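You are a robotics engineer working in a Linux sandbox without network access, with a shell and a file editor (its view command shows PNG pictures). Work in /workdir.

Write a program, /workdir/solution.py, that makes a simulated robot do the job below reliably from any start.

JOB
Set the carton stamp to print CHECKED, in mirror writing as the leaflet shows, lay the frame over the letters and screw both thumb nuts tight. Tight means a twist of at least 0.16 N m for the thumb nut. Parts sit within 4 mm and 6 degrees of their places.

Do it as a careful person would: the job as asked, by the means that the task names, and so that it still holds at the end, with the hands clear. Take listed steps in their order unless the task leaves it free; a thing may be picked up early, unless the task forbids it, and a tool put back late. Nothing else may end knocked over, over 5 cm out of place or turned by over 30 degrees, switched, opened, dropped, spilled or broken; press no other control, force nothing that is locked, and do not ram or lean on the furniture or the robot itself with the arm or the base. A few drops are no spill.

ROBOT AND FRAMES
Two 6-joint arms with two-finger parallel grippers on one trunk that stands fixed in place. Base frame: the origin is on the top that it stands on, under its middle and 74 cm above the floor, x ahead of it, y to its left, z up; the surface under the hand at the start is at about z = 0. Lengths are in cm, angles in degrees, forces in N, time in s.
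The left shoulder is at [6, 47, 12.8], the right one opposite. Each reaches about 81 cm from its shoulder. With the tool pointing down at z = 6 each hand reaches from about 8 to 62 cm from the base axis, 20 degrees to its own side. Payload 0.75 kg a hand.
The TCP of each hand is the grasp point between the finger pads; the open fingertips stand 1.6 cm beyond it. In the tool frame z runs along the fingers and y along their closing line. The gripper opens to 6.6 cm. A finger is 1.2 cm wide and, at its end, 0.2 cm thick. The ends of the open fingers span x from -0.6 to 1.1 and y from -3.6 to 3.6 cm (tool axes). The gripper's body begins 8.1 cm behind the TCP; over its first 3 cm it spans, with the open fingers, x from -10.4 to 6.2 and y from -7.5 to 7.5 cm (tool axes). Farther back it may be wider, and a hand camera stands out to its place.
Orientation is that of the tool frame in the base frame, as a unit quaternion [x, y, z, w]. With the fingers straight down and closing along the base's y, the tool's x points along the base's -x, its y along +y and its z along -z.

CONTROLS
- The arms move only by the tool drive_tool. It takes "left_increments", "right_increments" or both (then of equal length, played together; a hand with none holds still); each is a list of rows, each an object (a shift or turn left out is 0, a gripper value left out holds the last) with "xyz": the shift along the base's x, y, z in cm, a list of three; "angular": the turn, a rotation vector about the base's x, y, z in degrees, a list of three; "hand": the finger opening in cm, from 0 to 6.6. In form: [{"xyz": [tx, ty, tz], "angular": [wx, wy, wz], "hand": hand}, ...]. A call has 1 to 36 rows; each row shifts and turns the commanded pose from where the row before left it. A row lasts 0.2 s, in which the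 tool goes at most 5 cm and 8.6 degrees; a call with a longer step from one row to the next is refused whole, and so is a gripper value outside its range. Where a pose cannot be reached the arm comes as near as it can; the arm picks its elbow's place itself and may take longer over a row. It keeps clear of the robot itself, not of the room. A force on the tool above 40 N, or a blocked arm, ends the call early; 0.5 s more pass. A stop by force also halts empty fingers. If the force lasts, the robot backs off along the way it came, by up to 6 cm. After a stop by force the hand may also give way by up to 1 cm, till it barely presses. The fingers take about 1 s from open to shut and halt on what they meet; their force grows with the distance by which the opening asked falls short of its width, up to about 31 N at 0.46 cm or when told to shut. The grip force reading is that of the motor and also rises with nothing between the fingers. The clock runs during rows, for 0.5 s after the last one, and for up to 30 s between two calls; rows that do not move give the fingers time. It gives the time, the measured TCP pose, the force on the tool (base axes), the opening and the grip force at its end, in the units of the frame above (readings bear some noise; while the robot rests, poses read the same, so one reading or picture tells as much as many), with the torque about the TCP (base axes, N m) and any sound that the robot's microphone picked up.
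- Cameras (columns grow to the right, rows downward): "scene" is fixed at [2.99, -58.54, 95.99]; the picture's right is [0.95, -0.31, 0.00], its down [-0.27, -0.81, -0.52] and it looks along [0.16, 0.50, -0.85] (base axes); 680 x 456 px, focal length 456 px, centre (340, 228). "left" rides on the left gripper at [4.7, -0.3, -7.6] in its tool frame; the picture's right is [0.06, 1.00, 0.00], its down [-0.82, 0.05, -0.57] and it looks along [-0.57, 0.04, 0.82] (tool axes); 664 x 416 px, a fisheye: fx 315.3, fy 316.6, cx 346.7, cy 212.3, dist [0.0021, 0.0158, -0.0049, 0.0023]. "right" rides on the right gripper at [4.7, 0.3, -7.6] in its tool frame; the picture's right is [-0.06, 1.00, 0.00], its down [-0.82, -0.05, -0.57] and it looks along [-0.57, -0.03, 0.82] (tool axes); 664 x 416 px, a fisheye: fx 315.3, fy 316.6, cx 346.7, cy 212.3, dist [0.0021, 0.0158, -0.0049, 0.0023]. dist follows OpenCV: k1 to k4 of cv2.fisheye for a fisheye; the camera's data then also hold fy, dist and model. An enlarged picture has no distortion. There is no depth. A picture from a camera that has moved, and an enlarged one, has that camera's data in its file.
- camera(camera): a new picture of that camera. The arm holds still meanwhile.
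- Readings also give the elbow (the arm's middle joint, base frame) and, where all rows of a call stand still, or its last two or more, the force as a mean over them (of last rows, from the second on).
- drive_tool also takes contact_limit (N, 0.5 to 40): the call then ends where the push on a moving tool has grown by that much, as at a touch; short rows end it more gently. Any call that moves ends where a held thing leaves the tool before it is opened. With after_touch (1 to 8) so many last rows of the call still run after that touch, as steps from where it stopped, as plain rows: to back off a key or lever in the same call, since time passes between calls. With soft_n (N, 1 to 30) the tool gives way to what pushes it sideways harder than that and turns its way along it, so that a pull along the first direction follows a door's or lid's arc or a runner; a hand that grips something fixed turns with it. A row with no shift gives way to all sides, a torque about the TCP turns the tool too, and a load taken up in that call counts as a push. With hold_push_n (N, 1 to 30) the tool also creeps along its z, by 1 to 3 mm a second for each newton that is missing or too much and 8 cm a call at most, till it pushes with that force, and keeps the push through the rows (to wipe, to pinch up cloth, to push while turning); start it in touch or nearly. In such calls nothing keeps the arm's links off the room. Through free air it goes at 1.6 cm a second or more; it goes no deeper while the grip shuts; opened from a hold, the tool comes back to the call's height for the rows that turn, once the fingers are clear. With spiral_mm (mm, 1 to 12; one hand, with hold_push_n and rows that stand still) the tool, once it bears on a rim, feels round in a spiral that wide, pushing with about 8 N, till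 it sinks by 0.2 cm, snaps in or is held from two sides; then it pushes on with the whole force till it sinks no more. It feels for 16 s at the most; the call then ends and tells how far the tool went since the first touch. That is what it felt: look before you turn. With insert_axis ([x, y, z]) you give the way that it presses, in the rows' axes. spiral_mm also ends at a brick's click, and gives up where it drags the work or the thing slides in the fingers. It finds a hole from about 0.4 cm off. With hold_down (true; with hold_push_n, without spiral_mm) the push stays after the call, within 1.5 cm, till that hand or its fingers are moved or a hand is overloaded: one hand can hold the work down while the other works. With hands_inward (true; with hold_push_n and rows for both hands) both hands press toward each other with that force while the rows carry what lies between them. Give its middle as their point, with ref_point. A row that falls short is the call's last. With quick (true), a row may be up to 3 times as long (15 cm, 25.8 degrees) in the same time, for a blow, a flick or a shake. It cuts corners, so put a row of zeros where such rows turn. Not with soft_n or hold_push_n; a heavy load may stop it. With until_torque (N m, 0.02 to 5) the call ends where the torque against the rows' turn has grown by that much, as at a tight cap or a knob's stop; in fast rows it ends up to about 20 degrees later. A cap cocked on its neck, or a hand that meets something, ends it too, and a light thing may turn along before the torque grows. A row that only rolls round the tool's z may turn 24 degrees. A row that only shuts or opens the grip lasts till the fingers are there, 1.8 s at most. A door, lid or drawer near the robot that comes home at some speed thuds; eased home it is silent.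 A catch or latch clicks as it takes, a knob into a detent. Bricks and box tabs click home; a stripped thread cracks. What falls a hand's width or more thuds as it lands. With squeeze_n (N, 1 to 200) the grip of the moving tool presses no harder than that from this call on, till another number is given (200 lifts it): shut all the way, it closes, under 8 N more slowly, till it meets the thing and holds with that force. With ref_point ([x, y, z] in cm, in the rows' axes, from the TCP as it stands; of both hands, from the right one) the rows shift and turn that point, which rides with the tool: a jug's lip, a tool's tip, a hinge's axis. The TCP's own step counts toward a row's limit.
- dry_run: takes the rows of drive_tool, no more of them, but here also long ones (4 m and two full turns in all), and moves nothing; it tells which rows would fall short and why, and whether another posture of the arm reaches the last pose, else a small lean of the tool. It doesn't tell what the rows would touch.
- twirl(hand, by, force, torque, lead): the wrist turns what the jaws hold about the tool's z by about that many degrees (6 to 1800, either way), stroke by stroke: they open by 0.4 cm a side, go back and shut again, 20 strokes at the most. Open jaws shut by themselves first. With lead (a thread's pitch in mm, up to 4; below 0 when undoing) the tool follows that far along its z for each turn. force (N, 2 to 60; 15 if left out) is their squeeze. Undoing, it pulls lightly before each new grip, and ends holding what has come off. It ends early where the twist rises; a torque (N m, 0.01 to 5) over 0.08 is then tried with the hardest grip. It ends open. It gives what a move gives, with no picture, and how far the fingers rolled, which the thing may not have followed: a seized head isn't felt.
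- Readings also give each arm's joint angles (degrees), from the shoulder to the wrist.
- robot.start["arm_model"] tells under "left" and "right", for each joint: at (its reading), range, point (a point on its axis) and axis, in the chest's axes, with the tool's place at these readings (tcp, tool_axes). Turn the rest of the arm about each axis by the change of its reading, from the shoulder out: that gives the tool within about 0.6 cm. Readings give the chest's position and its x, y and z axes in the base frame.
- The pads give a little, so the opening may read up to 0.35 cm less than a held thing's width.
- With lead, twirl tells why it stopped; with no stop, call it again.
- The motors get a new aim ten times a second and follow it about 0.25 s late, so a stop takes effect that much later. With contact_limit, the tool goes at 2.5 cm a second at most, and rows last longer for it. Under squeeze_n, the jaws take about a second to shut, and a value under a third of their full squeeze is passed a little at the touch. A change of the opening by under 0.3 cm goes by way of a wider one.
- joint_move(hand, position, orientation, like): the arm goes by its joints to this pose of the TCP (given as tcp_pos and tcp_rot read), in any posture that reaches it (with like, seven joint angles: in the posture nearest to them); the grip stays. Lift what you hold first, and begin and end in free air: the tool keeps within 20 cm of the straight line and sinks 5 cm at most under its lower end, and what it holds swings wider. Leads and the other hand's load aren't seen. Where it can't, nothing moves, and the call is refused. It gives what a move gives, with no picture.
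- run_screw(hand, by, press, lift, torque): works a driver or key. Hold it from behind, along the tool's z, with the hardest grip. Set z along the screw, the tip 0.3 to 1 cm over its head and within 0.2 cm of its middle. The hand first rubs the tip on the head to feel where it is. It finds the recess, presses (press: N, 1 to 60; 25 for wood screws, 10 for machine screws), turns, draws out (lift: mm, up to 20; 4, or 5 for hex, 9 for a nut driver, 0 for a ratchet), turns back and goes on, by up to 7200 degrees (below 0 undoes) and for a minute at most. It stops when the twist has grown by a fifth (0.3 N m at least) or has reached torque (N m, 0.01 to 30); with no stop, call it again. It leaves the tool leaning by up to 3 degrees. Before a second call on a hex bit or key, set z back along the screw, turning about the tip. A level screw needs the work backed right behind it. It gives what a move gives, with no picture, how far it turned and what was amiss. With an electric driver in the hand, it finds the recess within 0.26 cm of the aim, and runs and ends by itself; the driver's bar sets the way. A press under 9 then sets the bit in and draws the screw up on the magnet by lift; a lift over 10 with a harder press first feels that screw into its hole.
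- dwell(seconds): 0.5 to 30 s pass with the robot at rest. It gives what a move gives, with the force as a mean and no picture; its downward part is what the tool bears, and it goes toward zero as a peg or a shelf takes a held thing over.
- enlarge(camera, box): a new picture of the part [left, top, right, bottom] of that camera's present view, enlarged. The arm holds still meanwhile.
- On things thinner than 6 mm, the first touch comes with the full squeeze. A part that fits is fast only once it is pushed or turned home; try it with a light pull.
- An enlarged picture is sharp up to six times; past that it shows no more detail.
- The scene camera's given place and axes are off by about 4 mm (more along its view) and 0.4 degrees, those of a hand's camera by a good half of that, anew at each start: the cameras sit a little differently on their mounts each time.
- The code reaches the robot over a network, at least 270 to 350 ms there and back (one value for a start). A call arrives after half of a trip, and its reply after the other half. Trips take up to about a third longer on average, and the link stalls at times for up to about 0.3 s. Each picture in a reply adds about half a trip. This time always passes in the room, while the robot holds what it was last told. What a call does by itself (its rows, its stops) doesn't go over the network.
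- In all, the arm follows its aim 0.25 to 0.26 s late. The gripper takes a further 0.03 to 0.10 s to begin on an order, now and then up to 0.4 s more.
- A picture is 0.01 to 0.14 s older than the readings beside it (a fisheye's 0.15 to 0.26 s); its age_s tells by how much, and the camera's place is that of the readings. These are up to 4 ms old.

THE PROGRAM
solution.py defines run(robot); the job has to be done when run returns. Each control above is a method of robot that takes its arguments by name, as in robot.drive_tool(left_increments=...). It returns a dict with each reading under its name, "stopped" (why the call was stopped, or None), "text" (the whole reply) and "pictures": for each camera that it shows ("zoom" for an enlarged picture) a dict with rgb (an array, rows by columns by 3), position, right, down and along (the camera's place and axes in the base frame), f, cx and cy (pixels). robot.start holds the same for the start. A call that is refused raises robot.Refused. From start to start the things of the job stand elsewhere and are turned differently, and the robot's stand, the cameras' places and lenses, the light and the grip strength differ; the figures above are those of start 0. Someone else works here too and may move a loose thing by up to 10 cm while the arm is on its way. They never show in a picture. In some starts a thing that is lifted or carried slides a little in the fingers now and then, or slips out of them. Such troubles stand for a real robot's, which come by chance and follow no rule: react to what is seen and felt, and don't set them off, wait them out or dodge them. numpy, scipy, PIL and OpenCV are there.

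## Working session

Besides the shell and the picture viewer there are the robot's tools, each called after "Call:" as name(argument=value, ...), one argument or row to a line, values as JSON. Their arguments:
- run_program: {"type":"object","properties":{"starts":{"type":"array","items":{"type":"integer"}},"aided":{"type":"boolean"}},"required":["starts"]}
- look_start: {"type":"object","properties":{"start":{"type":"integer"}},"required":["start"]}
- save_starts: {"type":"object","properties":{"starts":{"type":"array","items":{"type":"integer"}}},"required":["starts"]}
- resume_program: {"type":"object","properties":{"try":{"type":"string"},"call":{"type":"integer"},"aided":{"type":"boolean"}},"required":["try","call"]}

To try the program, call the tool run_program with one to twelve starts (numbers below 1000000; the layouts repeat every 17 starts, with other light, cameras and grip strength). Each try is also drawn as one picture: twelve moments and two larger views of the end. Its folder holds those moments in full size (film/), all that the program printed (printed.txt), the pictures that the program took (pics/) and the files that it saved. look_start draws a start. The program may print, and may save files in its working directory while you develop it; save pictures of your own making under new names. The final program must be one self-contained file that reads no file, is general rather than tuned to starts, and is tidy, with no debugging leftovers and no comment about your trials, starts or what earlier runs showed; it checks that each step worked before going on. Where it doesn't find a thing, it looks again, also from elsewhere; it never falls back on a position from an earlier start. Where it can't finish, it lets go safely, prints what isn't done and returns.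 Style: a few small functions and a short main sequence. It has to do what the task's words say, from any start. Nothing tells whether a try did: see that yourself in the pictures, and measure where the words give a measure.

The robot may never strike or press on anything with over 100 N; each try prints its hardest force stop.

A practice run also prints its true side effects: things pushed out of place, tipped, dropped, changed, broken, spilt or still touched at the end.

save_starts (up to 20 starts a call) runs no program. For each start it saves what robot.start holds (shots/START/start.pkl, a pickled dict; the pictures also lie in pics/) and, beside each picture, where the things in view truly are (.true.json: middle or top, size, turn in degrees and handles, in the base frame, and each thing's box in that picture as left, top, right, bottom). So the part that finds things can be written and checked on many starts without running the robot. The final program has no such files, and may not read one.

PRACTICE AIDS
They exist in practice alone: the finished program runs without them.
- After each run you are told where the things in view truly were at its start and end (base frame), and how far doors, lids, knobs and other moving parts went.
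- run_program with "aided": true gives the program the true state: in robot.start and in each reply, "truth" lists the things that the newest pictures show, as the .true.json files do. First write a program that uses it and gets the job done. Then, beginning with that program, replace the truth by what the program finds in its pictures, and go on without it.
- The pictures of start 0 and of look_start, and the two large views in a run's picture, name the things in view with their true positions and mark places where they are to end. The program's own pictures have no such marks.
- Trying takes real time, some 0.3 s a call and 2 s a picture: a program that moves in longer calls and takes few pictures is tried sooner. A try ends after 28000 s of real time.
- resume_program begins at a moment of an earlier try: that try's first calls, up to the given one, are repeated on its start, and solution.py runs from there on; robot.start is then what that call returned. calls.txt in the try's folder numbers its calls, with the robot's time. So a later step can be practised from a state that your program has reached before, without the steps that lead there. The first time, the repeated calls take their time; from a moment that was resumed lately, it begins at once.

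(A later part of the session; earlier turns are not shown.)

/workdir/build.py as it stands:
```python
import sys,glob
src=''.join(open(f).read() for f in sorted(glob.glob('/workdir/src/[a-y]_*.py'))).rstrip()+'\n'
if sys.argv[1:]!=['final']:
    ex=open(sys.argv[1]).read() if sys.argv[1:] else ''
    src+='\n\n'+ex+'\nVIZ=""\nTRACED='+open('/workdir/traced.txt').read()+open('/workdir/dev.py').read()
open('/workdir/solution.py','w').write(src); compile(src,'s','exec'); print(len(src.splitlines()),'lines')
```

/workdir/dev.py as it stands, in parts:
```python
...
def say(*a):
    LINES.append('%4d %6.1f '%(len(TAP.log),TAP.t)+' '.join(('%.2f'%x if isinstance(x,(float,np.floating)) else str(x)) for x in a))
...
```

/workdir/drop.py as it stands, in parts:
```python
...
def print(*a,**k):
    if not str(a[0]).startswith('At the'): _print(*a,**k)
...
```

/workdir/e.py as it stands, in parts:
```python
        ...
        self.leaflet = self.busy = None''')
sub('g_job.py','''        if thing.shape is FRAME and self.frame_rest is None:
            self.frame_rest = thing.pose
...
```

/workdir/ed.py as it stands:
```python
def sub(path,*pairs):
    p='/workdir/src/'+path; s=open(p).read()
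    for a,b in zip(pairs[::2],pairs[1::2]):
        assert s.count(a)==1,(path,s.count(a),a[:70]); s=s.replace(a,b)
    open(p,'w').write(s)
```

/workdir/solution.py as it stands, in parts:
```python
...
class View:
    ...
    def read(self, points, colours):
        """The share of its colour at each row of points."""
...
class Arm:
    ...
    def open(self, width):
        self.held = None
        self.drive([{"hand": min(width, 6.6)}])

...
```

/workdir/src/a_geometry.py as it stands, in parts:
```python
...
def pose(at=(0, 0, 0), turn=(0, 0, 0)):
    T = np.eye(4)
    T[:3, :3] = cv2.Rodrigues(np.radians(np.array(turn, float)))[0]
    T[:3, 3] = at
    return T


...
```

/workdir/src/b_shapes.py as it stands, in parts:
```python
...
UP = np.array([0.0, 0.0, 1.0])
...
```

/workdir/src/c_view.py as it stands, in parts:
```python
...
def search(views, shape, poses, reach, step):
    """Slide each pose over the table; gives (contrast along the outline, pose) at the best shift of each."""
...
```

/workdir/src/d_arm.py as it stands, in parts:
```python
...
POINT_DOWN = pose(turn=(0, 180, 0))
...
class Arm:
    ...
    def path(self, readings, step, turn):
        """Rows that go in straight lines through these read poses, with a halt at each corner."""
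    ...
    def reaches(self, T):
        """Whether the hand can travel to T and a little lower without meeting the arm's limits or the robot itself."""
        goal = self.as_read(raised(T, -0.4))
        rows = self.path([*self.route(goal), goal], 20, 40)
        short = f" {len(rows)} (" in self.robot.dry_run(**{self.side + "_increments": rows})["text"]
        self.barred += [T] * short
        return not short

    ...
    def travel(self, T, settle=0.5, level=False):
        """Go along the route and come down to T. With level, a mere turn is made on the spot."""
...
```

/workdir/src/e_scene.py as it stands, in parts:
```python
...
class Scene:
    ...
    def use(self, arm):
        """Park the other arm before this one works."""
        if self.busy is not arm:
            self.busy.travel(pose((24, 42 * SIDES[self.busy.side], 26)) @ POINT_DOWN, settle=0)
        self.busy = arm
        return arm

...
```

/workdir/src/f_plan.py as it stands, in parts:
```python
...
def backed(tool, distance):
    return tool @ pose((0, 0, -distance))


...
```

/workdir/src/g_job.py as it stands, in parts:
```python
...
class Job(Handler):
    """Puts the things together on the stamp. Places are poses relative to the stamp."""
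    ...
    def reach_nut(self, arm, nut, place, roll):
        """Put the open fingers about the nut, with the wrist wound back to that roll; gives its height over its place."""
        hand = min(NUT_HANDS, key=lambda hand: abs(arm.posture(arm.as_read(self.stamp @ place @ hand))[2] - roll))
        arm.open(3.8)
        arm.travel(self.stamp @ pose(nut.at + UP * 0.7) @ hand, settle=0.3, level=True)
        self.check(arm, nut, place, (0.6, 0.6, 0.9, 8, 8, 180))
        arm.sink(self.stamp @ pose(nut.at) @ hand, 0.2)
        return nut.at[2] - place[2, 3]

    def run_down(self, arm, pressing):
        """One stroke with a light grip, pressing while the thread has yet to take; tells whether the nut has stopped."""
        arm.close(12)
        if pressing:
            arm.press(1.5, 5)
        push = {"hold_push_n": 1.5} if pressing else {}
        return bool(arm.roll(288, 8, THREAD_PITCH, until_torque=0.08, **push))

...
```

```bash
cd /workdir; python3 - <<'E'
from ed import sub
sub('g_job.py',
'"""Put the open fingers about the nut, with the wrist wound back to that roll; gives its height over its place."""',
'"""Put the open fingers about the nut, the wrist wound back to that roll; gives its height over its place."""',
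'"""One stroke with a light grip, pressing while the thread has yet to take; tells whether the nut has stopped."""',
'"""One stroke with a light grip, pressing while the thread has yet to take; tells if the nut has stopped."""')
E
python3 build.py final; cp solution.py /tmp/final_try.py
cat > replay.py <<'E'
import sys,pickle,cv2,numpy as np,time
cv2.setNumThreads(1)
d=sys.argv[1]; old=len(sys.argv)>2
start,log,_=pickle.load(open(d+'/log.pkl','rb'))
G={'__name__':'x'}; exec(compile(open('/tmp/final_try.py').read(),'sol','exec'),G)
def flat(x):
    if isinstance(x,dict): return [v for k in sorted(x) for v in [k]+flat(x[k])]
    if isinstance(x,(list,tuple,np.ndarray)): return [v for y in x for v in flat(y)]
    return [x]
class Diff(BaseException): pass
class R:
    class Refused(Exception): pass
    def __init__(s): s.start=start; s.k=0; s.worst=0
    def __getattr__(s,name):
        def call(**kw):
            n,k,r=log[s.k]; s.k+=1
            a,b=flat(kw),flat(k)
            if n!=name or len(a)!=len(b): raise Diff(s.k,name,n,kw,k)
            for u,v in zip(a,b):
                if isinstance(u,str):
                    if u!=v: raise Diff(s.k,kw,k)
                else:
                    s.worst=max(s.worst,abs(u-v))
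                    if abs(u-v)>0.02: raise Diff(s.k,u,v,name)
            r=dict(r)
            if r.get('pictures'): r['pictures']={c:dict(p,rgb=cv2.imdecode(p['rgb'],1)) for c,p in r['pictures'].items()}
            return r
        return call
if old:
    S=G['Scene']; i0=S.__init__; u0=S.use
    def init(s,r): i0(s,r); s.busy=s.arms[0]
    S.__init__=init
r=R(); t=time.time()
try: G['run'](r)
except Diff as e: print('DIFF',str(e)[:600])
print(d,r.k,len(log),'worst',r.worst,'%.0f s'%(time.time()-t))
E
export OMP_NUM_THREADS=1 OPENBLAS_NUM_THREADS=1; (python3 replay.py runs/026_start58 old &  python3 replay.py runs/026_start64 old; wait)
```

```text
1459 lines
At the C: the C is not where it was seen.
At the frame: the frame has slipped out of the fingers.
Done.
runs/026_start64 916 916 worst 0 133 s
At the K: the K is not where it was seen.
At the C: the C has slipped out of the fingers.
At the C: the C has slipped out of the fingers.
At the C: the C has slipped out of the fingers.
At the nut: the nut has slipped out of the fingers.
Done.
runs/026_start58 962 962 worst 0 188 s
```

```bash
cd /workdir; cp -r src src_027; python3 build.py
```

```text
1550 lines
```

Call:
run_program(
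  starts=[57,62,63,66,67,68,69,70,71,72],
)

```text
start 57: the program ran to its end; ended at 1703 s after 1065 calls; force stops 0; side effects: none; picture: runs/027_start57/film.png
truly, at the start (base frame, cm): letter d block middle [17.5, 2.6, 1.3], turned -86.0 degrees; letter e block middle [44.9, -6.1, 1.3], turned -93.0 degrees; letter k block middle [30.6, 28.2, 1.7], turned -77.0 degrees; letter c block middle [49.0, 9.2, 1.3], turned -53.0 degrees; letter e block middle [39.1, -6.2, 1.3], turned -49.0 degrees; letter h block middle [22.2, 22.8, 1.3], turned 118.0 degrees; letter c block middle [41.3, -16.5, 1.3], turned -25.0 degrees; type frame middle [39.4, -46.7, 1.6], turned -127.0 degrees; thumb nut middle [20.7, -18.5, 0.6], turned 72.0 degrees; thumb nut middle [39.4, -23.4, 0.6], turned -89.0 degrees; carton stamp middle [30.0, -15.0, 5.8], turned -90.0 degrees; letter a block middle [35.3, 10.2, 1.7], turned -91.0 degrees; type tray middle [31.8, 18.0, 0.5], turned -89.0 degrees; stamp leaflet middle [61.3, -16.8, 13.3], turned -95.0 degrees; frame rest middle [39.4, -46.7, 0.7], turned -127.0 degrees
truly, at the end (base frame, cm): letter d block middle [30.0, -9.5, 9.8], turned -90.0 degrees; letter e block middle [30.0, -11.3, 9.8], turned -90.0 degrees; letter k block middle [29.9, -13.1, 9.8], turned -90.0 degrees; letter c block middle [29.9, -20.6, 9.8], turned -91.0 degrees; letter e block middle [29.9, -16.6, 9.8], turned -90.0 degrees; letter h block middle [29.9, -18.5, 9.8], turned -90.0 degrees; letter c block middle [29.9, -14.9, 9.8], turned -90.0 degrees; type frame middle [29.9, -14.9, 9.3], turned -90.0 degrees; thumb nut middle [30.0, -24.9, 10.1], turned -85.0 degrees; thumb nut middle [30.0, -5.1, 10.1], turned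 114.0 degrees; frame rest middle [39.4, -46.7, 0.7], turned -127.0 degrees; carton stamp middle [30.0, -15.0, 5.8], turned -90.0 degrees; type tray middle [31.8, 18.0, 0.5], turned -89.0 degrees; letter a block middle [35.3, 10.3, 1.7], turned -91.0 degrees
At the D: the D is not where it was seen.
At the frame: the frame has slipped out of the fingers.
Done.
calls 1065 pics 177 sim 1703 real 2140 cpu 168 troubles 2

start 62: the program ran to its end; ended at 1547 s after 897 calls; force stops 0; side effects: none; picture: runs/027_start62/film.png
truly, at the start (base frame, cm): letter d block middle [45.4, 27.6, 1.3], turned -98.0 degrees; letter e block middle [37.6, 2.5, 1.3], turned -79.0 degrees; letter k block middle [41.8, 46.8, 1.3], turned 117.0 degrees; letter c block middle [45.1, 19.4, 1.3], turned -41.0 degrees; letter e block middle [31.8, 45.4, 1.3], turned 108.0 degrees; letter h block middle [41.6, 13.0, 1.3], turned 18.0 degrees; letter c block middle [14.9, 9.0, 1.3], turned 70.0 degrees; type frame middle [37.4, -31.8, 1.6], turned -60.0 degrees; thumb nut middle [17.4, -38.1, 0.6], turned 98.0 degrees; thumb nut middle [45.2, -16.2, 0.6], turned 176.0 degrees; type tray middle [33.0, 29.5, 0.5], turned -90.0 degrees; letter a block middle [36.3, 21.7, 1.7], turned -92.0 degrees; frame rest middle [37.4, -31.8, 0.7], turned -60.0 degrees; carton stamp middle [30.0, 0.0, 5.8], turned -90.0 degrees
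truly, at the end (base frame, cm): letter d block middle [30.0, 5.5, 9.8], turned -90.0 degrees; letter e block middle [30.0, -1.6, 9.8], turned -90.0 degrees; letter k block middle [30.0, 1.9, 9.8], turned -90.0 degrees; letter c block middle [30.0, -5.6, 9.8], turned -91.0 degrees; letter e block middle [30.0, 3.7, 9.8], turned -90.0 degrees; letter h block middle [30.0, -3.5, 9.8], turned 90.0 degrees; letter c block middle [30.0, 0.1, 9.8], turned -90.0 degrees; type frame middle [30.0, -0.1, 9.3], turned -90.0 degrees; thumb nut middle [30.0, 9.9, 10.1], turned 7.0 degrees; thumb nut middle [30.0, -10.0, 10.1], turned 14.0 degrees; type tray middle [33.0, 29.5, 0.5], turned -90.0 degrees; frame rest middle [37.4, -31.8, 0.7], turned -60.0 degrees; letter a block middle [36.3, 21.7, 1.7], turned -92.0 degrees
At the E: the E is not where it was seen.
Done.
calls 897 pics 133 sim 1547 real 1830 cpu 155 troubles 1

start 63: the program ran to its end; ended at 1525 s after 887 calls; force stops 0; side effects: none; picture: runs/027_start63/film.png
truly, at the start (base frame, cm): letter d block middle [44.4, -8.2, 1.3], turned -176.0 degrees; letter e block middle [21.0, 36.4, 1.3], turned 69.0 degrees; letter k block middle [53.1, 16.2, 1.3], turned -107.0 degrees; letter c block middle [49.6, 29.9, 1.3], turned -27.0 degrees; letter e block middle [13.7, 25.4, 1.3], turned -34.0 degrees; letter h block middle [9.0, 12.3, 1.3], turned -125.0 degrees; letter c block middle [48.9, -2.4, 1.3], turned 128.0 degrees; type frame middle [39.3, -35.3, 1.6], turned -96.0 degrees; thumb nut middle [30.8, -30.0, 0.6], turned 36.0 degrees; thumb nut middle [50.3, -38.2, 0.6], turned -5.0 degrees; carton stamp middle [30.0, -10.0, 5.8], turned -90.0 degrees; letter a block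 middle [36.3, 11.7, 1.7], turned -92.0 degrees; type tray middle [33.0, 19.5, 0.5], turned -90.0 degrees; frame rest middle [39.3, -35.3, 0.7], turned -96.0 degrees; stamp leaflet middle [63.8, -8.7, 13.3], turned -93.0 degrees
truly, at the end (base frame, cm): letter d block middle [30.0, -4.5, 9.8], turned -90.0 degrees; letter e block middle [30.0, -6.3, 9.8], turned -90.0 degrees; letter k block middle [30.0, -8.0, 9.8], turned -90.0 degrees; letter c block middle [30.0, -15.4, 9.8], turned -90.0 degrees; letter e block middle [30.0, -11.6, 9.8], turned -90.0 degrees; letter h block middle [30.0, -13.4, 9.8], turned -90.0 degrees; letter c block middle [30.0, -9.9, 9.8], turned -90.0 degrees; type frame middle [30.0, -10.1, 9.3], turned -90.0 degrees; thumb nut middle [30.0, -0.1, 10.1], turned -116.0 degrees; thumb nut middle [30.0, -19.9, 10.1], turned 178.0 degrees; frame rest middle [39.3, -35.3, 0.7], turned -96.0 degrees; type tray middle [33.0, 19.5, 0.5], turned -90.0 degrees; carton stamp middle [30.0, -10.0, 5.8], turned -90.0 degrees; letter a block middle [36.3, 11.7, 1.7], turned -92.0 degrees
Done.
calls 887 pics 134 sim 1525 real 1826 cpu 132 troubles 0

start 66: the program ran to its end; ended at 1558 s after 909 calls; force stops 0; side effects: none; picture: runs/027_start66/film.png
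truly, at the start (base frame, cm): letter d block middle [43.4, 17.0, 1.3], turned -136.0 degrees; letter e block middle [23.3, 20.4, 1.7], turned 4.0 degrees; letter k block middle [34.0, -0.6, 1.3], turned 7.0 degrees; letter c block middle [24.4, 13.2, 1.7], turned 53.0 degrees; letter e block middle [19.5, 33.3, 1.3], turned 85.0 degrees; letter h block middle [9.7, -12.9, 1.3], turned -117.0 degrees; letter c block middle [16.2, 4.5, 1.3], turned -42.0 degrees; type frame middle [31.7, -46.2, 1.6], turned -72.0 degrees; thumb nut middle [11.7, -21.0, 0.6], turned -39.0 degrees; thumb nut middle [35.8, -17.2, 0.6], turned -150.0 degrees; carton stamp middle [25.0, -15.0, 5.8], turned -90.0 degrees; letter a block middle [31.3, 6.7, 1.7], turned -92.0 degrees; type tray middle [28.0, 14.5, 0.5], turned -90.0 degrees; stamp leaflet middle [57.1, -11.2, 13.3], turned -83.0 degrees
truly, at the end (base frame, cm): letter d block middle [25.1, -9.5, 9.8], turned -90.0 degrees; letter e block middle [25.0, -16.6, 9.8], turned -90.0 degrees; letter k block middle [25.1, -13.1, 9.8], turned -90.0 degrees; letter c block middle [25.0, -20.4, 9.8], turned -90.0 degrees; letter e block middle [25.1, -11.3, 9.8], turned -90.0 degrees; letter h block middle [25.0, -18.4, 9.8], turned 90.0 degrees; letter c block middle [25.1, -14.9, 9.8], turned -90.0 degrees; type frame middle [25.0, -14.9, 9.3], turned 90.0 degrees; thumb nut middle [25.0, -24.9, 10.1], turned 13.0 degrees; thumb nut middle [25.0, -5.0, 10.1], turned -175.0 degrees; frame rest middle [31.7, -46.2, 0.7], turned -72.0 degrees; carton stamp middle [25.0, -15.0, 5.8], turned -90.0 degrees; type tray middle [28.0, 14.5, 0.5], turned -90.0 degrees; letter a block middle [31.3, 6.7, 1.7], turned -92.0 degrees
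Done.
calls 909 pics 138 sim 1558 real 1811 cpu 130 troubles 0

start 67: the program ran to its end; ended at 1556 s after 917 calls; force stops 0; side effects: none; picture: runs/027_start67/film.png
truly, at the start (base frame, cm): letter d block middle [31.8, -3.5, 1.3], turned 91.0 degrees; letter e block middle [22.2, 23.5, 1.7], turned -24.0 degrees; letter k block middle [35.7, 27.6, 1.3], turned 70.0 degrees; letter c block middle [27.0, 29.2, 1.7], turned 0.0 degrees; letter e block middle [31.4, 1.5, 1.3], turned -59.0 degrees; letter h block middle [33.7, 7.7, 1.3], turned 158.0 degrees; letter c block middle [6.8, 14.2, 1.3], turned 139.0 degrees; type frame middle [25.7, -40.3, 1.6], turned -121.0 degrees; thumb nut middle [32.9, -23.8, 0.6], turned 64.0 degrees; thumb nut middle [14.0, -26.5, 0.6], turned 81.0 degrees; carton stamp middle [20.0, -10.0, 5.8], turned -90.0 degrees; stamp leaflet middle [51.6, -9.7, 13.3], turned -76.0 degrees; letter a block middle [26.3, 11.7, 1.7], turned -92.0 degrees; type tray middle [23.0, 19.5, 0.5], turned -90.0 degrees; frame rest middle [25.7, -40.3, 0.7], turned -121.0 degrees
truly, at the end (base frame, cm): letter d block middle [20.0, -4.6, 9.8], turned -90.0 degrees; letter e block middle [19.9, -6.4, 9.8], turned -90.0 degrees; letter k block middle [20.0, -8.2, 9.8], turned -90.0 degrees; letter c block middle [20.0, -15.5, 9.8], turned -90.0 degrees; letter e block middle [20.0, -11.8, 9.8], turned -90.0 degrees; letter h block middle [20.0, -13.6, 9.8], turned 90.0 degrees; letter c block middle [19.9, -10.0, 9.8], turned -90.0 degrees; type frame middle [19.9, -10.1, 9.3], turned -90.0 degrees; thumb nut middle [20.0, -20.0, 10.1], turned -123.0 degrees; thumb nut middle [20.0, -0.1, 10.1], turned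 -39.0 degrees; frame rest middle [25.7, -40.3, 0.7], turned -121.0 degrees; type tray middle [22.9, 19.7, 0.5], turned -90.0 degrees; carton stamp middle [20.0, -10.0, 5.8], turned -90.0 degrees; letter a block middle [26.3, 11.9, 1.7], turned -92.0 degrees
At the D: the D is not where it was seen.
Done.
calls 917 pics 142 sim 1556 real 1936 cpu 163 troubles 1

start 68: the program ran to its end; ended at 1553 s after 864 calls; force stops 0; side effects: none; picture: runs/027_start68/film.png
truly, at the start (base frame, cm): letter d block middle [9.0, -1.6, 1.3], turned 136.0 degrees; letter e block middle [32.2, 29.2, 1.7], turned 8.0 degrees; letter k block middle [17.6, 30.2, 1.3], turned 49.0 degrees; letter c block middle [20.9, 7.5, 1.3], turned -122.0 degrees; letter e block middle [55.9, 12.6, 1.3], turned -31.0 degrees; letter h block middle [40.9, 2.5, 1.3], turned 78.0 degrees; letter c block middle [31.7, 19.2, 1.7], turned 32.0 degrees; type frame middle [37.8, -36.4, 1.6], turned -108.0 degrees; thumb nut middle [41.3, -18.3, 0.6], turned 40.0 degrees; thumb nut middle [21.7, -45.3, 0.6], turned 53.0 degrees; carton stamp middle [30.0, -10.0, 5.8], turned -90.0 degrees; type tray middle [34.7, 20.8, 0.5], turned -89.0 degrees; letter a block middle [38.1, 13.0, 1.7], turned -91.0 degrees; stamp leaflet middle [58.4, -15.5, 13.3], turned -87.0 degrees; frame rest middle [37.8, -36.4, 0.7], turned -108.0 degrees
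truly, at the end (base frame, cm): letter d block middle [29.9, -4.5, 9.8], turned -90.0 degrees; letter e block middle [29.9, -6.3, 9.8], turned -90.0 degrees; letter k block middle [30.0, -8.1, 9.8], turned -90.0 degrees; letter c block middle [30.0, -9.9, 9.8], turned -90.0 degrees; letter e block middle [30.0, -11.6, 9.8], turned -90.0 degrees; letter h block middle [29.9, -13.5, 9.8], turned -90.0 degrees; letter c block middle [29.9, -15.4, 9.8], turned -90.0 degrees; type frame middle [29.9, -10.1, 9.3], turned -90.0 degrees; thumb nut middle [30.0, -0.1, 10.1], turned -16.0 degrees; thumb nut middle [30.0, -20.0, 10.1], turned 33.0 degrees; frame rest middle [37.8, -36.4, 0.7], turned -108.0 degrees; type tray middle [34.7, 20.8, 0.5], turned -89.0 degrees; carton stamp middle [30.0, -10.0, 5.8], turned -90.0 degrees; letter a block middle [38.1, 13.0, 1.7], turned -91.0 degrees
At the H: the H has slipped out of the fingers.
Done.
calls 864 pics 137 sim 1553 real 1827 cpu 137 troubles 1

start 69: the program ran to its end; ended at 1406 s after 820 calls; force stops 0; side effects: none; picture: runs/027_start69/film.png
truly, at the start (base frame, cm): letter d block middle [13.5, -7.6, 1.3], turned -77.0 degrees; letter e block middle [51.5, 11.7, 1.3], turned -37.0 degrees; letter k block middle [42.4, 6.6, 1.3], turned -109.0 degrees; letter c block middle [6.2, -7.3, 1.3], turned -138.0 degrees; letter e block middle [36.3, -1.7, 1.3], turned 17.0 degrees; letter h block middle [35.7, -19.7, 1.3], turned 55.0 degrees; letter c block middle [25.8, 34.2, 1.3], turned 74.0 degrees; type frame middle [27.3, -49.3, 1.6], turned -66.0 degrees; thumb nut middle [13.3, -25.9, 0.6], turned 8.0 degrees; thumb nut middle [38.6, -25.3, 0.6], turned 28.0 degrees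; carton stamp middle [25.0, -15.0, 5.8], turned -90.0 degrees; letter a block middle [31.3, 6.7, 1.7], turned -92.0 degrees; type tray middle [28.0, 14.5, 0.5], turned -90.0 degrees; stamp leaflet middle [57.9, -13.8, 13.3], turned -91.0 degrees; frame rest middle [27.3, -49.3, 0.7], turned -66.0 degrees
truly, at the end (base frame, cm): letter d block middle [24.9, -9.6, 9.8], turned -90.0 degrees; letter e block middle [25.0, -16.7, 9.8], turned -90.0 degrees; letter k block middle [25.0, -13.1, 9.8], turned -90.0 degrees; letter c block middle [25.0, -15.0, 9.8], turned -90.0 degrees; letter e block middle [24.9, -11.4, 9.8], turned -90.0 degrees; letter h block middle [25.0, -18.5, 9.8], turned -90.0 degrees; letter c block middle [25.0, -20.6, 9.8], turned -90.0 degrees; type frame middle [25.0, -15.1, 9.3], turned -90.0 degrees; thumb nut middle [25.0, -5.1, 10.1], turned 7.0 degrees; thumb nut middle [25.0, -25.0, 10.1], turned 29.0 degrees; frame rest middle [27.3, -49.3, 0.7], turned -66.0 degrees; carton stamp middle [25.0, -15.0, 5.8], turned -90.0 degrees; type tray middle [28.0, 14.5, 0.5], turned -90.0 degrees; letter a block middle [31.3, 6.7, 1.7], turned -92.0 degrees
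Done.
calls 820 pics 134 sim 1406 real 1722 cpu 126 troubles 0

start 70: the program ran to its end; ended at 1530 s after 887 calls; force stops 0; side effects: none; picture: runs/027_start70/film.png
truly, at the start (base frame, cm): letter d block middle [11.4, 27.9, 1.3], turned -92.0 degrees; letter e block middle [36.8, 24.8, 1.7], turned 25.0 degrees; letter k block middle [40.6, -0.3, 1.3], turned 70.0 degrees; letter c block middle [45.5, 27.6, 1.3], turned 174.0 degrees; letter e block middle [15.7, -2.1, 1.3], turned -72.0 degrees; letter h block middle [22.5, 16.8, 1.3], turned 12.0 degrees; letter c block middle [37.1, 16.1, 1.7], turned 95.0 degrees; type frame middle [40.9, -39.4, 1.6], turned -72.0 degrees; thumb nut middle [10.9, -18.3, 0.6], turned 169.0 degrees; thumb nut middle [38.6, -5.7, 0.6], turned -78.0 degrees; carton stamp middle [30.0, -10.0, 5.8], turned -90.0 degrees; letter a block middle [36.8, 11.2, 1.7], turned -93.0 degrees; type tray middle [33.6, 19.1, 0.5], turned -91.0 degrees; stamp leaflet middle [62.5, -8.3, 13.3], turned -99.0 degrees; frame rest middle [40.9, -39.4, 0.7], turned -72.0 degrees
truly, at the end (base frame, cm): letter d block middle [30.0, -4.5, 9.8], turned -90.0 degrees; letter e block middle [29.9, -11.7, 9.8], turned -90.0 degrees; letter k block middle [30.0, -8.1, 9.8], turned -90.0 degrees; letter c block middle [30.0, -10.0, 9.8], turned -90.0 degrees; letter e block middle [29.9, -6.4, 9.8], turned -90.0 degrees; letter h block middle [30.0, -13.5, 9.8], turned -90.0 degrees; letter c block middle [30.0, -15.4, 9.8], turned -90.0 degrees; type frame middle [30.0, -10.0, 9.3], turned 90.0 degrees; thumb nut middle [30.0, -20.0, 10.1], turned 50.0 degrees; thumb nut middle [30.0, -0.1, 10.1], turned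 118.0 degrees; frame rest middle [40.9, -39.4, 0.7], turned -72.0 degrees; type tray middle [33.6, 19.1, 0.5], turned -91.0 degrees; carton stamp middle [30.0, -10.0, 5.8], turned -90.0 degrees; letter a block middle [36.8, 11.2, 1.7], turned -93.0 degrees
Done.
calls 887 pics 136 sim 1530 real 1825 cpu 138 troubles 0

start 71: the program ran to its end; ended at 3245 s after 1673 calls; force stops 0; side effects: none; picture: runs/027_start71/film.png
truly, at the start (base frame, cm): letter d block middle [26.3, 26.1, 1.7], turned -53.0 degrees; letter e block middle [29.2, -7.0, 1.3], turned -131.0 degrees; letter k block middle [8.4, -1.4, 1.3], turned 6.0 degrees; letter c block middle [4.1, 7.9, 1.3], turned -162.0 degrees; letter e block middle [32.8, 11.0, 1.3], turned 65.0 degrees; letter h block middle [32.3, 2.3, 1.3], turned -162.0 degrees; letter c block middle [18.1, 39.4, 1.3], turned 39.0 degrees; type frame middle [24.0, -42.9, 1.6], turned -126.0 degrees; thumb nut middle [9.1, -32.5, 0.6], turned -34.0 degrees; thumb nut middle [-1.3, -31.6, 0.6], turned 91.0 degrees; carton stamp middle [20.0, -10.0, 5.8], turned -90.0 degrees; letter a block middle [26.3, 11.7, 1.7], turned -92.0 degrees; type tray middle [23.0, 19.5, 0.5], turned -90.0 degrees; stamp leaflet middle [50.0, -1.9, 13.3], turned -102.0 degrees
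truly, at the end (base frame, cm): letter d block middle [19.9, -4.5, 9.8], turned -90.0 degrees; letter e block middle [20.0, -11.6, 9.8], turned -91.0 degrees; letter k block middle [20.0, -8.1, 9.8], turned -90.0 degrees; letter c block middle [20.0, -9.9, 9.8], turned -91.0 degrees; letter e block middle [19.9, -6.3, 9.8], turned -90.0 degrees; letter h block middle [19.9, -13.5, 9.8], turned -91.0 degrees; letter c block middle [20.0, -15.6, 9.8], turned -90.0 degrees; type frame middle [19.9, -10.1, 9.3], turned -90.0 degrees; thumb nut middle [2.3, -37.6, 0.6], turned -21.0 degrees; thumb nut middle [20.0, -20.0, 10.1], turned 144.0 degrees; frame rest middle [24.0, -42.9, 0.7], turned -126.0 degrees; type tray middle [23.0, 19.5, 0.5], turned -90.0 degrees; carton stamp middle [20.0, -10.0, 5.8], turned -90.0 degrees; letter a block middle [26.3, 11.7, 1.7], turned -92.0 degrees
At the nut: the nut is not where it was seen.
At the nut: the nut is out of reach.
At the nut: the nut is out of reach.
At the nut: the nut is out of reach.
At the nut: the nut is out of reach.
At the nut: the nut is out of reach.
At the nut: no nut is to be seen within reach.
At the nut: the nut is out of reach.
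At the nut: the nut is out of reach.
At the nut: the nut is out of reach.
At the nut: the nut is out of reach.
At the nut: the nut is out of reach.
At the nut: no nut is to be seen within reach.
At the nut: no nut is to be seen within reach.
At the nut: the nut is out of reach.
At the nut: the nut is out of reach.
At the nut: no nut is to be seen within reach.
Not done: nut
calls 1673 pics 508 sim 3244 real 3895 cpu 761 troubles 17

start 72: the program ran to its end; ended at 1432 s after 833 calls; force stops 0; side effects: none; picture: runs/027_start72/film.png
truly, at the start (base frame, cm): letter d block middle [-0.4, 16.5, 1.3], turned 162.0 degrees; letter e block middle [10.6, 8.6, 1.3], turned 58.0 degrees; letter k block middle [19.2, 27.8, 1.7], turned 31.0 degrees; letter c block middle [30.1, 16.2, 1.3], turned -130.0 degrees; letter e block middle [35.7, 23.0, 1.3], turned 41.0 degrees; letter h block middle [28.8, 5.3, 1.3], turned 51.0 degrees; letter c block middle [36.0, 14.8, 1.3], turned -54.0 degrees; type frame middle [29.5, -26.1, 1.6], turned -64.0 degrees; thumb nut middle [17.0, -37.0, 0.6], turned 178.0 degrees; thumb nut middle [3.0, -20.6, 0.6], turned -154.0 degrees; carton stamp middle [20.0, 0.0, 5.8], turned -90.0 degrees; letter a block middle [24.0, 25.6, 1.7], turned -99.0 degrees; stamp leaflet middle [52.6, 0.5, 13.3], turned -90.0 degrees; type tray middle [21.7, 33.7, 0.5], turned -97.0 degrees; frame rest middle [29.5, -26.1, 0.7], turned -64.0 degrees
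truly, at the end (base frame, cm): letter d block middle [19.9, 5.6, 9.8], turned -90.0 degrees; letter e block middle [19.9, -1.5, 9.8], turned -90.0 degrees; letter k block middle [19.9, 2.0, 9.8], turned -90.0 degrees; letter c block middle [19.9, -5.4, 9.8], turned -90.0 degrees; letter e block middle [19.9, 3.8, 9.8], turned -90.0 degrees; letter h block middle [20.0, -3.4, 9.8], turned 90.0 degrees; letter c block middle [19.9, 0.2, 9.8], turned -90.0 degrees; type frame middle [19.9, 0.0, 9.3], turned -90.0 degrees; thumb nut middle [20.0, 10.0, 10.1], turned -37.0 degrees; thumb nut middle [20.0, -9.9, 10.1], turned 99.0 degrees; type tray middle [21.7, 33.7, 0.5], turned -97.0 degrees; letter a block middle [24.0, 25.6, 1.7], turned -99.0 degrees; frame rest middle [29.5, -26.1, 0.7], turned -64.0 degrees
At the K: the K is not where it was seen.
Done.
calls 833 pics 132 sim 1432 real 1715 cpu 140 troubles 1
```

```bash
cd /workdir; grep -n "screw_nut\|find \|approach\|reaches\|inspect" runs/027_start71/trace.txt | sed -n '/screw_nut/,$p' | cut -c1-230 | head -70
```

```text
417: 481  688.8 > screw_nut  nut (9.95 0.00 1.00 y0.0 t0.0)
418: 481  688.8 > find  nut (9.95 0.00 1.00 y0.0 t0.0)
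419: 481  688.8 < find  = nut(9.79 -32.65 0.43 y60.2 t2.0) 
420: 481  688.8 > approach  nut(9.79 -32.65 0.43 y60.2 t2.0) (9.95 0.00 1.00 y0.0 t0.0)
421: 482  688.8   reaches right (9.68 -32.20 1.65 y-80.2 t163.5) = True 
424: 486  703.8   inspect  right nut(9.79 -32.65 0.43 y60.2 t2.0) = None #486
425: 487  703.8   reaches right (9.69 -32.08 2.15 y-84.0 t165.0) = True 
426: 487  703.8 < approach  = Pick(1.67 right hand(0.33 0.28 1.23 y-140.0 t165.0) True) 
431: 490  711.4 ! inspect the nut is not where it was seen
432: 490  711.4 ! screw_nut the nut is not where it was seen
438: 498  725.7 > screw_nut  nut (9.95 0.00 1.00 y0.0 t0.0)
439: 498  725.7 > find  nut (9.95 0.00 1.00 y0.0 t0.0)
440: 498  725.7 < find  = nut(-0.52 -31.88 0.75 y-160.7 t2.2) 
441: 498  725.7 > approach  nut(-0.52 -31.88 0.75 y-160.7 t2.2) (9.95 0.00 1.00 y0.0 t0.0)
442: 499  725.7   reaches right (-0.52 -31.80 2.05 y-60.7 t177.8) = True 
445: 503  745.2   inspect  right nut(-0.52 -31.88 0.75 y-160.7 t2.2) = None #503
446: 504  745.2   reaches right (-0.76 -31.60 2.04 y-57.6 t180.0) = True 
447: 504  745.2 < approach  = Pick(0.23 right hand(0.02 -0.10 1.30 y100.0 t180.0) True) 
450: 507  752.1   inspect  right nut(-0.71 -31.68 0.74 y-157.6 t0.0) = None #507
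534: 664 1068.2 < screw_nut  = None 
535: 664 1068.2 > screw_nut  nut (-9.95 0.00 1.00 y0.0 t0.0)
536: 664 1068.2 > find  nut (-9.95 0.00 1.00 y0.0 t0.0)
537: 664 1068.2 < find  = nut(3.03 -37.67 1.01 y-59.0 t2.0) 
538: 664 1068.2 > approach  nut(3.03 -37.67 1.01 y-59.0 t2.0) (-9.95 0.00 1.00 y0.0 t0.0)
539: 665 1068.2   reaches right (3.23 -36.62 1.96 y-97.8 t142.8) = False right hand would fall short: row 6 (row 6: the arm would meet the robot's body; short by 8.1 cm and 0.0 degrees; no clear posture reaches the last pos
540: 666 1068.2   reaches right (2.25 -36.99 1.99 y-37.7 t144.7) = False right hand would fall short: row 6 (row 6: the arm would meet the robot's body; short by 7.8 cm and 0.0 degrees; no clear posture reaches the last pos
541: 667 1068.2   reaches right (3.50 -36.87 2.16 y62.3 t130.3) = False right hand would fall short: row 8 (row 8: the arm would meet the robot's body; short by 8.0 cm and 0.0 degrees; no clear posture reaches the last pos
542: 668 1068.2   reaches right (2.86 -36.62 4.97 y-77.6 t143.4) = False right hand would fall short: row 6 (row 6: the arm would meet the robot's body; short by 5.1 cm and 0.0 degrees; no clear posture reaches the last pos
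543: 669 1068.2   reaches right (2.52 -36.75 4.98 y-57.5 t144.0) = False right hand would fall short: row 6 (row 6: the arm would meet the robot's body; short by 5.1 cm and 0.0 degrees; no clear posture reaches the last pos
544: 670 1068.2   reaches right (2.41 -36.57 4.78 y-56.8 t132.1) = False right hand would fall short: row 6 (row 6: the arm would meet the robot's body; short by 4.9 cm and 0.0 degrees; no clear posture reaches the last pos
545: 671 1068.2   reaches right (2.82 -36.41 4.76 y-76.8 t131.4) = False right hand would fall short: row 6 (row 6: the arm would meet the robot's body; short by 5.2 cm and 0.0 degrees; no clear posture reaches the last pos
546: 672 1068.2   reaches right (3.26 -36.41 4.75 y-97.2 t130.8) = False right hand would fall short: row 6 (row 6: the arm would meet the robot's body; short by 5.2 cm and 0.0 degrees; no clear posture reaches the last pos
547: 673 1068.2   reaches right (3.23 -36.62 4.96 y-97.8 t142.8) = False right hand would fall short: row 6 (row 6: the arm would meet the robot's body; short by 5.1 cm and 0.0 degrees; no clear posture reaches the last pos
548: 674 1068.2   reaches right (2.08 -36.86 4.79 y-37.0 t132.7) = False right hand would fall short: row 6 (row 6: the arm would meet the robot's body; short by 4.9 cm and 0.0 degrees; no clear posture reaches the last pos
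549: 675 1068.2   reaches right (2.25 -36.99 4.99 y-37.7 t144.7) = False right hand would fall short: row 6 (row 6: the arm would meet the robot's body; short by 4.8 cm and 0.0 degrees; no clear posture reaches the last pos
550: 676 1068.2   reaches right (2.95 -37.02 5.14 y-78.1 t154.3) = False right hand would fall short: row 6 (row 6: the arm would meet the robot's body; short by 5.0 cm and 0.0 degrees; no clear posture reaches the last pos
551: 677 1068.2   reaches right (2.38 -37.09 5.20 y143.0 t132.7) = False right hand would fall short: row 8 (row 8: the arm would meet the robot's body; short by 5.0 cm and 0.0 degrees; no clear posture reaches the last pos
552: 678 1068.2   reaches right (2.61 -37.27 5.32 y142.3 t144.7) = False right hand would fall short: row 8 (row 8: the arm would meet the robot's body; short by 5.0 cm and 0.0 degrees; no clear posture reaches the last pos
553: 679 1068.2   reaches right (3.50 -36.87 5.16 y62.3 t130.3) = False right hand would fall short: row 8 (row 8: the arm would meet the robot's body; short by 5.0 cm and 0.0 degrees; no clear posture reaches the last pos
554: 679 1068.2 ! approach the nut is out of reach
555: 679 1068.2 ! screw_nut the nut is out of reach
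560: 686 1112.2 > screw_nut  nut (-9.95 0.00 1.00 y0.0 t0.0)
561: 686 1112.2 > find  nut (-9.95 0.00 1.00 y0.0 t0.0)
588: 741 1225.7 < find  = nut(2.93 -37.84 1.10 y0.3 t0.3) 
589: 741 1225.7 > approach  nut(2.93 -37.84 1.10 y0.3 t0.3) (-9.95 0.00 1.00 y0.0 t0.0)
590: 743 1252.1   reaches right (2.73 -36.80 2.06 y-79.8 t143.7) = False right hand would fall short: row 7 (row 7: the arm would meet the robot's body; short by 9.1 cm and 0.0 degrees; no clear posture reaches the last pos
591: 744 1252.1   reaches right (2.39 -36.93 2.06 y-59.7 t143.7) = False right hand would fall short: row 8 (row 8: the arm would meet the robot's body; short by 9.1 cm and 0.0 degrees; no clear posture reaches the last pos
592: 745 1252.1   reaches right (3.02 -37.24 5.39 y80.1 t143.8) = False right hand would fall short: row 11 (row 11: the arm would meet the robot's body; short by 6.1 cm and 0.0 degrees; no clear posture reaches the last p
593: 745 1252.1 ! approach the nut is out of reach
594: 745 1252.1 ! screw_nut the nut is out of reach
597: 752 1265.6 > screw_nut  nut (-9.95 0.00 1.00 y0.0 t0.0)
598: 752 1265.6 > find  nut (-9.95 0.00 1.00 y0.0 t0.0)
622: 807 1374.8 < find  = nut(2.68 -37.84 1.52 y-141.0 t20.0) 
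623: 807 1374.8 > approach  nut(2.68 -37.84 1.52 y-141.0 t20.0) (-9.95 0.00 1.00 y0.0 t0.0)
624: 809 1397.4   reaches right (2.61 -37.04 2.55 y-104.8 t146.4) = False right hand would fall short: row 7 (row 7: the arm would meet the robot's body; short by 8.8 cm and 0.0 degrees; no clear posture reaches the last pos
625: 810 1397.4   reaches right (2.62 -37.02 5.53 y72.4 t136.8) = False right hand would fall short: row 11 (row 11: the arm would meet the robot's body; short by 6.3 cm and 0.0 degrees; no clear posture reaches the last p
626: 811 1397.4   reaches right (2.19 -37.18 5.53 y147.1 t136.4) = False right hand would fall short: row 6 (row 6: the arm would meet the robot's body; short by 5.9 cm and 0.0 degrees; no clear posture reaches the last pos
627: 812 1397.4   reaches right (2.57 -37.21 5.65 y75.2 t146.4) = False right hand would fall short: row 11 (row 11: the arm would meet the robot's body; short by 6.2 cm and 0.0 degrees; no clear posture reaches the last p
628: 813 1397.4   reaches right (2.63 -36.87 5.56 y68.1 t126.1) = False right hand would fall short: row 11 (row 11: the arm would meet the robot's body; short by 6.1 cm and 0.0 degrees; no clear posture reaches the last p
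629: 814 1397.4   reaches right (2.07 -37.07 5.56 y151.0 t125.7) = False right hand would fall short: row 6 (row 6: the arm would meet the robot's body; short by 5.7 cm and 0.0 degrees; no clear posture reaches the last pos
630: 815 1397.4   reaches right (2.61 -37.04 5.55 y-104.8 t146.4) = False right hand would fall short: row 7 (row 7: the arm would meet the robot's body; short by 5.9 cm and 0.0 degrees; no clear posture reaches the last pos
631: 816 1397.4   reaches right (2.66 -36.88 5.40 y-107.6 t136.8) = False right hand would fall short: row 7 (row 7: the arm would meet the robot's body; short by 5.9 cm and 0.0 degrees; no clear posture reaches the last pos
632: 817 1397.4   reaches right (2.06 -37.10 5.39 y-32.9 t136.4) = False right hand would fall short: row 8 (row 8: the arm would meet the robot's body; short by 5.3 cm and 0.0 degrees; no clear posture reaches the last pos
633: 818 1397.4   reaches right (2.76 -37.07 5.57 y50.1 t139.7) = False right hand would fall short: row 11 (row 11: the arm would meet the robot's body; short by 6.6 cm and 0.0 degrees; no clear posture reaches the last p
634: 819 1397.4   reaches right (2.11 -37.31 5.56 y169.8 t139.1) = False right hand would fall short: row 6 (row 6: the arm would meet the robot's body; short by 5.7 cm and 0.0 degrees; no clear posture reaches the last pos
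635: 820 1397.4   reaches right (2.83 -36.93 5.61 y44.8 t129.5) = False right hand would fall short: row 11 (row 11: the arm would meet the robot's body; short by 6.5 cm and 0.0 degrees; no clear posture reaches the last p
636: 821 1397.4   reaches right (3.10 -36.66 5.21 y-135.2 t129.5) = False right hand would fall short: row 6 (row 6: the arm would meet the robot's body; short by 6.3 cm and 0.0 degrees; no clear posture reaches the last pos
637: 822 1397.4   reaches right (1.97 -37.25 5.60 y174.9 t128.8) = False right hand would fall short: row 6 (row 6: the arm would meet the robot's body; short by 5.3 cm and 0.0 degrees; no clear posture reaches the last pos
638: 823 1397.4   reaches right (2.49 -37.21 5.64 y98.0 t145.2) = False right hand would fall short: row 12 (row 12: the arm would meet the robot's body; short by 6.0 cm and 0.0 degrees; no clear posture reaches the last p
639: 823 1397.4 ! approach the nut is out of reach
```

View /workdir/runs/027_start71/film.png

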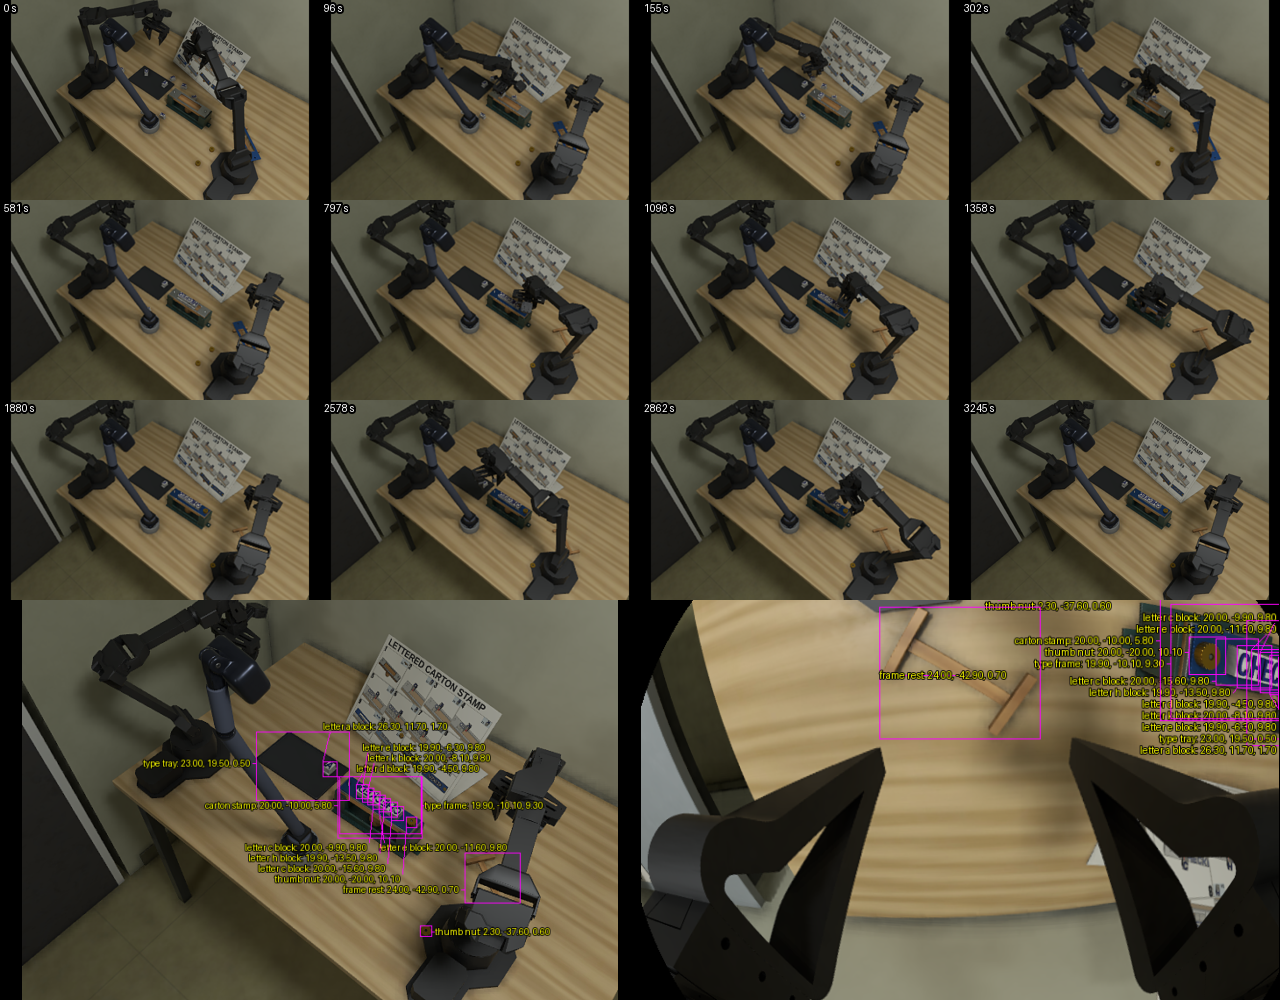

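```bash
cd /workdir; grep -m3 "would meet" runs/027_start71/trace.txt | cut -c1-400; python3 - <<'E'
import pickle
s,log,_=pickle.load(open('runs/027_start71/log.pkl','rb'))
print(log[664][0],log[664][2]['text'])
print(log[666][2]['text'])
E
cat > ex6.py <<'E'
def experiment(robot):
    job=Job(robot); arm=job.arms[0]; job.use(arm)
    arm.open(3.8)
    arm.travel(pose((12,-26,20))@POINT_DOWN,settle=0)
    import re
    for az in (111,45):
      out=np.array([np.cos(np.radians(az)),np.sin(np.radians(az)),0])
      for r in (10,11.5,13,15):
        line=[]
        for lean in (0,30,50,65,80):
          cells=[]
          for roll in (0,90,180):
            # lean>0: the tool points inward, toward the arm's foot
            T=pose(arm.shoulder*[1,1,0]+r*out+UP*(1.6 if lean<60 else 1.2),(0,0,az))@pose(turn=(0,lean,0))@POINT_DOWN@pose(turn=(0,0,roll))
            rows=arm.path([backed(T,8),T],20,40)
            t=robot.dry_run(right_increments=rows)['text']
            m=re.search(r'row %d: ([^;]*); short by ([\d.]+) cm and ([\d.]+)'%len(rows),t)
            cells.append('ok' if f" {len(rows)} (" not in t else (m.group(2)+('b' if 'body' in m.group(1) else 's' if 'itself' in m.group(1) else '?') if m else '??'))
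            say(az,r,lean,roll,t[:400].replace('\n',' '))
          line.append('%d:%s'%(lean,'/'.join(cells)))
        print(az,r,'  '.join(line))
E
python3 build.py ex6.py
```

```text
 665 1068.2   reaches right (3.23 -36.62 1.96 y-97.8 t142.8) = False right hand would fall short: row 6 (row 6: the arm would meet the robot's body; short by 8.1 cm and 0.0 degrees; no clear posture reaches the last pos
 666 1068.2   reaches right (2.25 -36.99 1.99 y-37.7 t144.7) = False right hand would fall short: row 6 (row 6: the arm would meet the robot's body; short by 7.8 cm and 0.0 degrees; no clear posture reaches the last pos
 667 1068.2   reaches right (3.50 -36.87 2.16 y62.3 t130.3) = False right hand would fall short: row 8 (row 8: the arm would meet the robot's body; short by 8.0 cm and 0.0 degrees; no clear posture reaches the last pos
dry_run right hand would fall short: row 6 (row 6: the arm would meet the robot's body; short by 8.1 cm and 0.0 degrees; no clear posture reaches the last pose from here)
right hand would fall short: row 8 (row 8: the arm would meet the robot's body; short by 8.0 cm and 0.0 degrees; no clear posture reaches the last pose from here)
1571 lines
```

Call:
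run_program(
  starts=[71],
  aided=true,
)

```text
start 71: the program ran to its end; ended at 49 s after 123 calls; force stops 0; side effects: none; picture: runs/028_start71/film.png
truly, at the start (base frame, cm): letter d block middle [26.3, 26.1, 1.7], turned -53.0 degrees; letter e block middle [29.2, -7.0, 1.3], turned -131.0 degrees; letter k block middle [8.4, -1.4, 1.3], turned 6.0 degrees; letter c block middle [4.1, 7.9, 1.3], turned -162.0 degrees; letter e block middle [32.8, 11.0, 1.3], turned 65.0 degrees; letter h block middle [32.3, 2.3, 1.3], turned -162.0 degrees; letter c block middle [18.1, 39.4, 1.3], turned 39.0 degrees; type frame middle [24.0, -42.9, 1.6], turned -126.0 degrees; thumb nut middle [9.1, -32.5, 0.6], turned -34.0 degrees; thumb nut middle [-1.3, -31.6, 0.6], turned 91.0 degrees; carton stamp middle [20.0, -10.0, 5.8], turned -90.0 degrees; letter a block middle [26.3, 11.7, 1.7], turned -92.0 degrees; type tray middle [23.0, 19.5, 0.5], turned -90.0 degrees; stamp leaflet middle [50.0, -1.9, 13.3], turned -102.0 degrees
truly, at the end (base frame, cm): letter d block middle [26.3, 26.1, 1.7], turned -53.0 degrees; letter e block middle [29.2, -7.0, 1.3], turned -131.0 degrees; letter k block middle [8.4, -1.4, 1.3], turned 6.0 degrees; letter c block middle [4.1, 7.9, 1.3], turned -162.0 degrees; letter e block middle [32.8, 11.0, 1.3], turned 65.0 degrees; letter h block middle [32.3, 2.3, 1.3], turned -162.0 degrees; letter c block middle [18.1, 39.4, 1.3], turned 39.0 degrees; type frame middle [24.0, -42.9, 1.6], turned -126.0 degrees; thumb nut middle [9.1, -32.5, 0.6], turned -34.0 degrees; thumb nut middle [-1.3, -31.6, 0.6], turned 91.0 degrees; carton stamp middle [20.0, -10.0, 5.8], turned -90.0 degrees; frame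 rest middle [24.0, -42.9, 0.7], turned -126.0 degrees; type tray middle [23.0, 19.5, 0.5], turned -90.0 degrees; letter a block middle [26.3, 11.7, 1.7], turned -92.0 degrees
111 10 0:??/??/??  30:5.7b/??/??  50:4.0b/5.4b/??  65:2.4b/4.2b/??  80:ok/3.6b/??
111 11.5 0:??/??/??  30:2.1b/5.1b/??  50:ok/3.4b/??  65:ok/2.6b/??  80:ok/2.1b/??
111 13 0:3.2b/??/??  30:ok/1.9b/??  50:ok/1.4b/??  65:ok/0.4b/??  80:ok/0.6b/??
111 15 0:ok/5.3b/??  30:ok/ok/??  50:ok/ok/??  65:ok/ok/??  80:ok/ok/??
45 10 0:??/??/??  30:6.6b/8.1b/??  50:4.6b/5.6b/??  65:3.8b/4.5b/??  80:0.6b/3.6b/??
45 11.5 0:??/??/??  30:3.8b/5.8b/??  50:1.9b/3.8b/??  65:ok/2.9b/??  80:ok/2.1b/??
45 13 0:5.4b/??/??  30:ok/2.9b/??  50:ok/1.9b/??  65:ok/0.9b/??  80:ok/0.6b/??
45 15 0:ok/5.5b/??  30:ok/ok/??  50:ok/ok/??  65:ok/ok/??  80:ok/ok/??
calls 123 pics 0 sim 6 real 64 cpu 1 troubles 0
```

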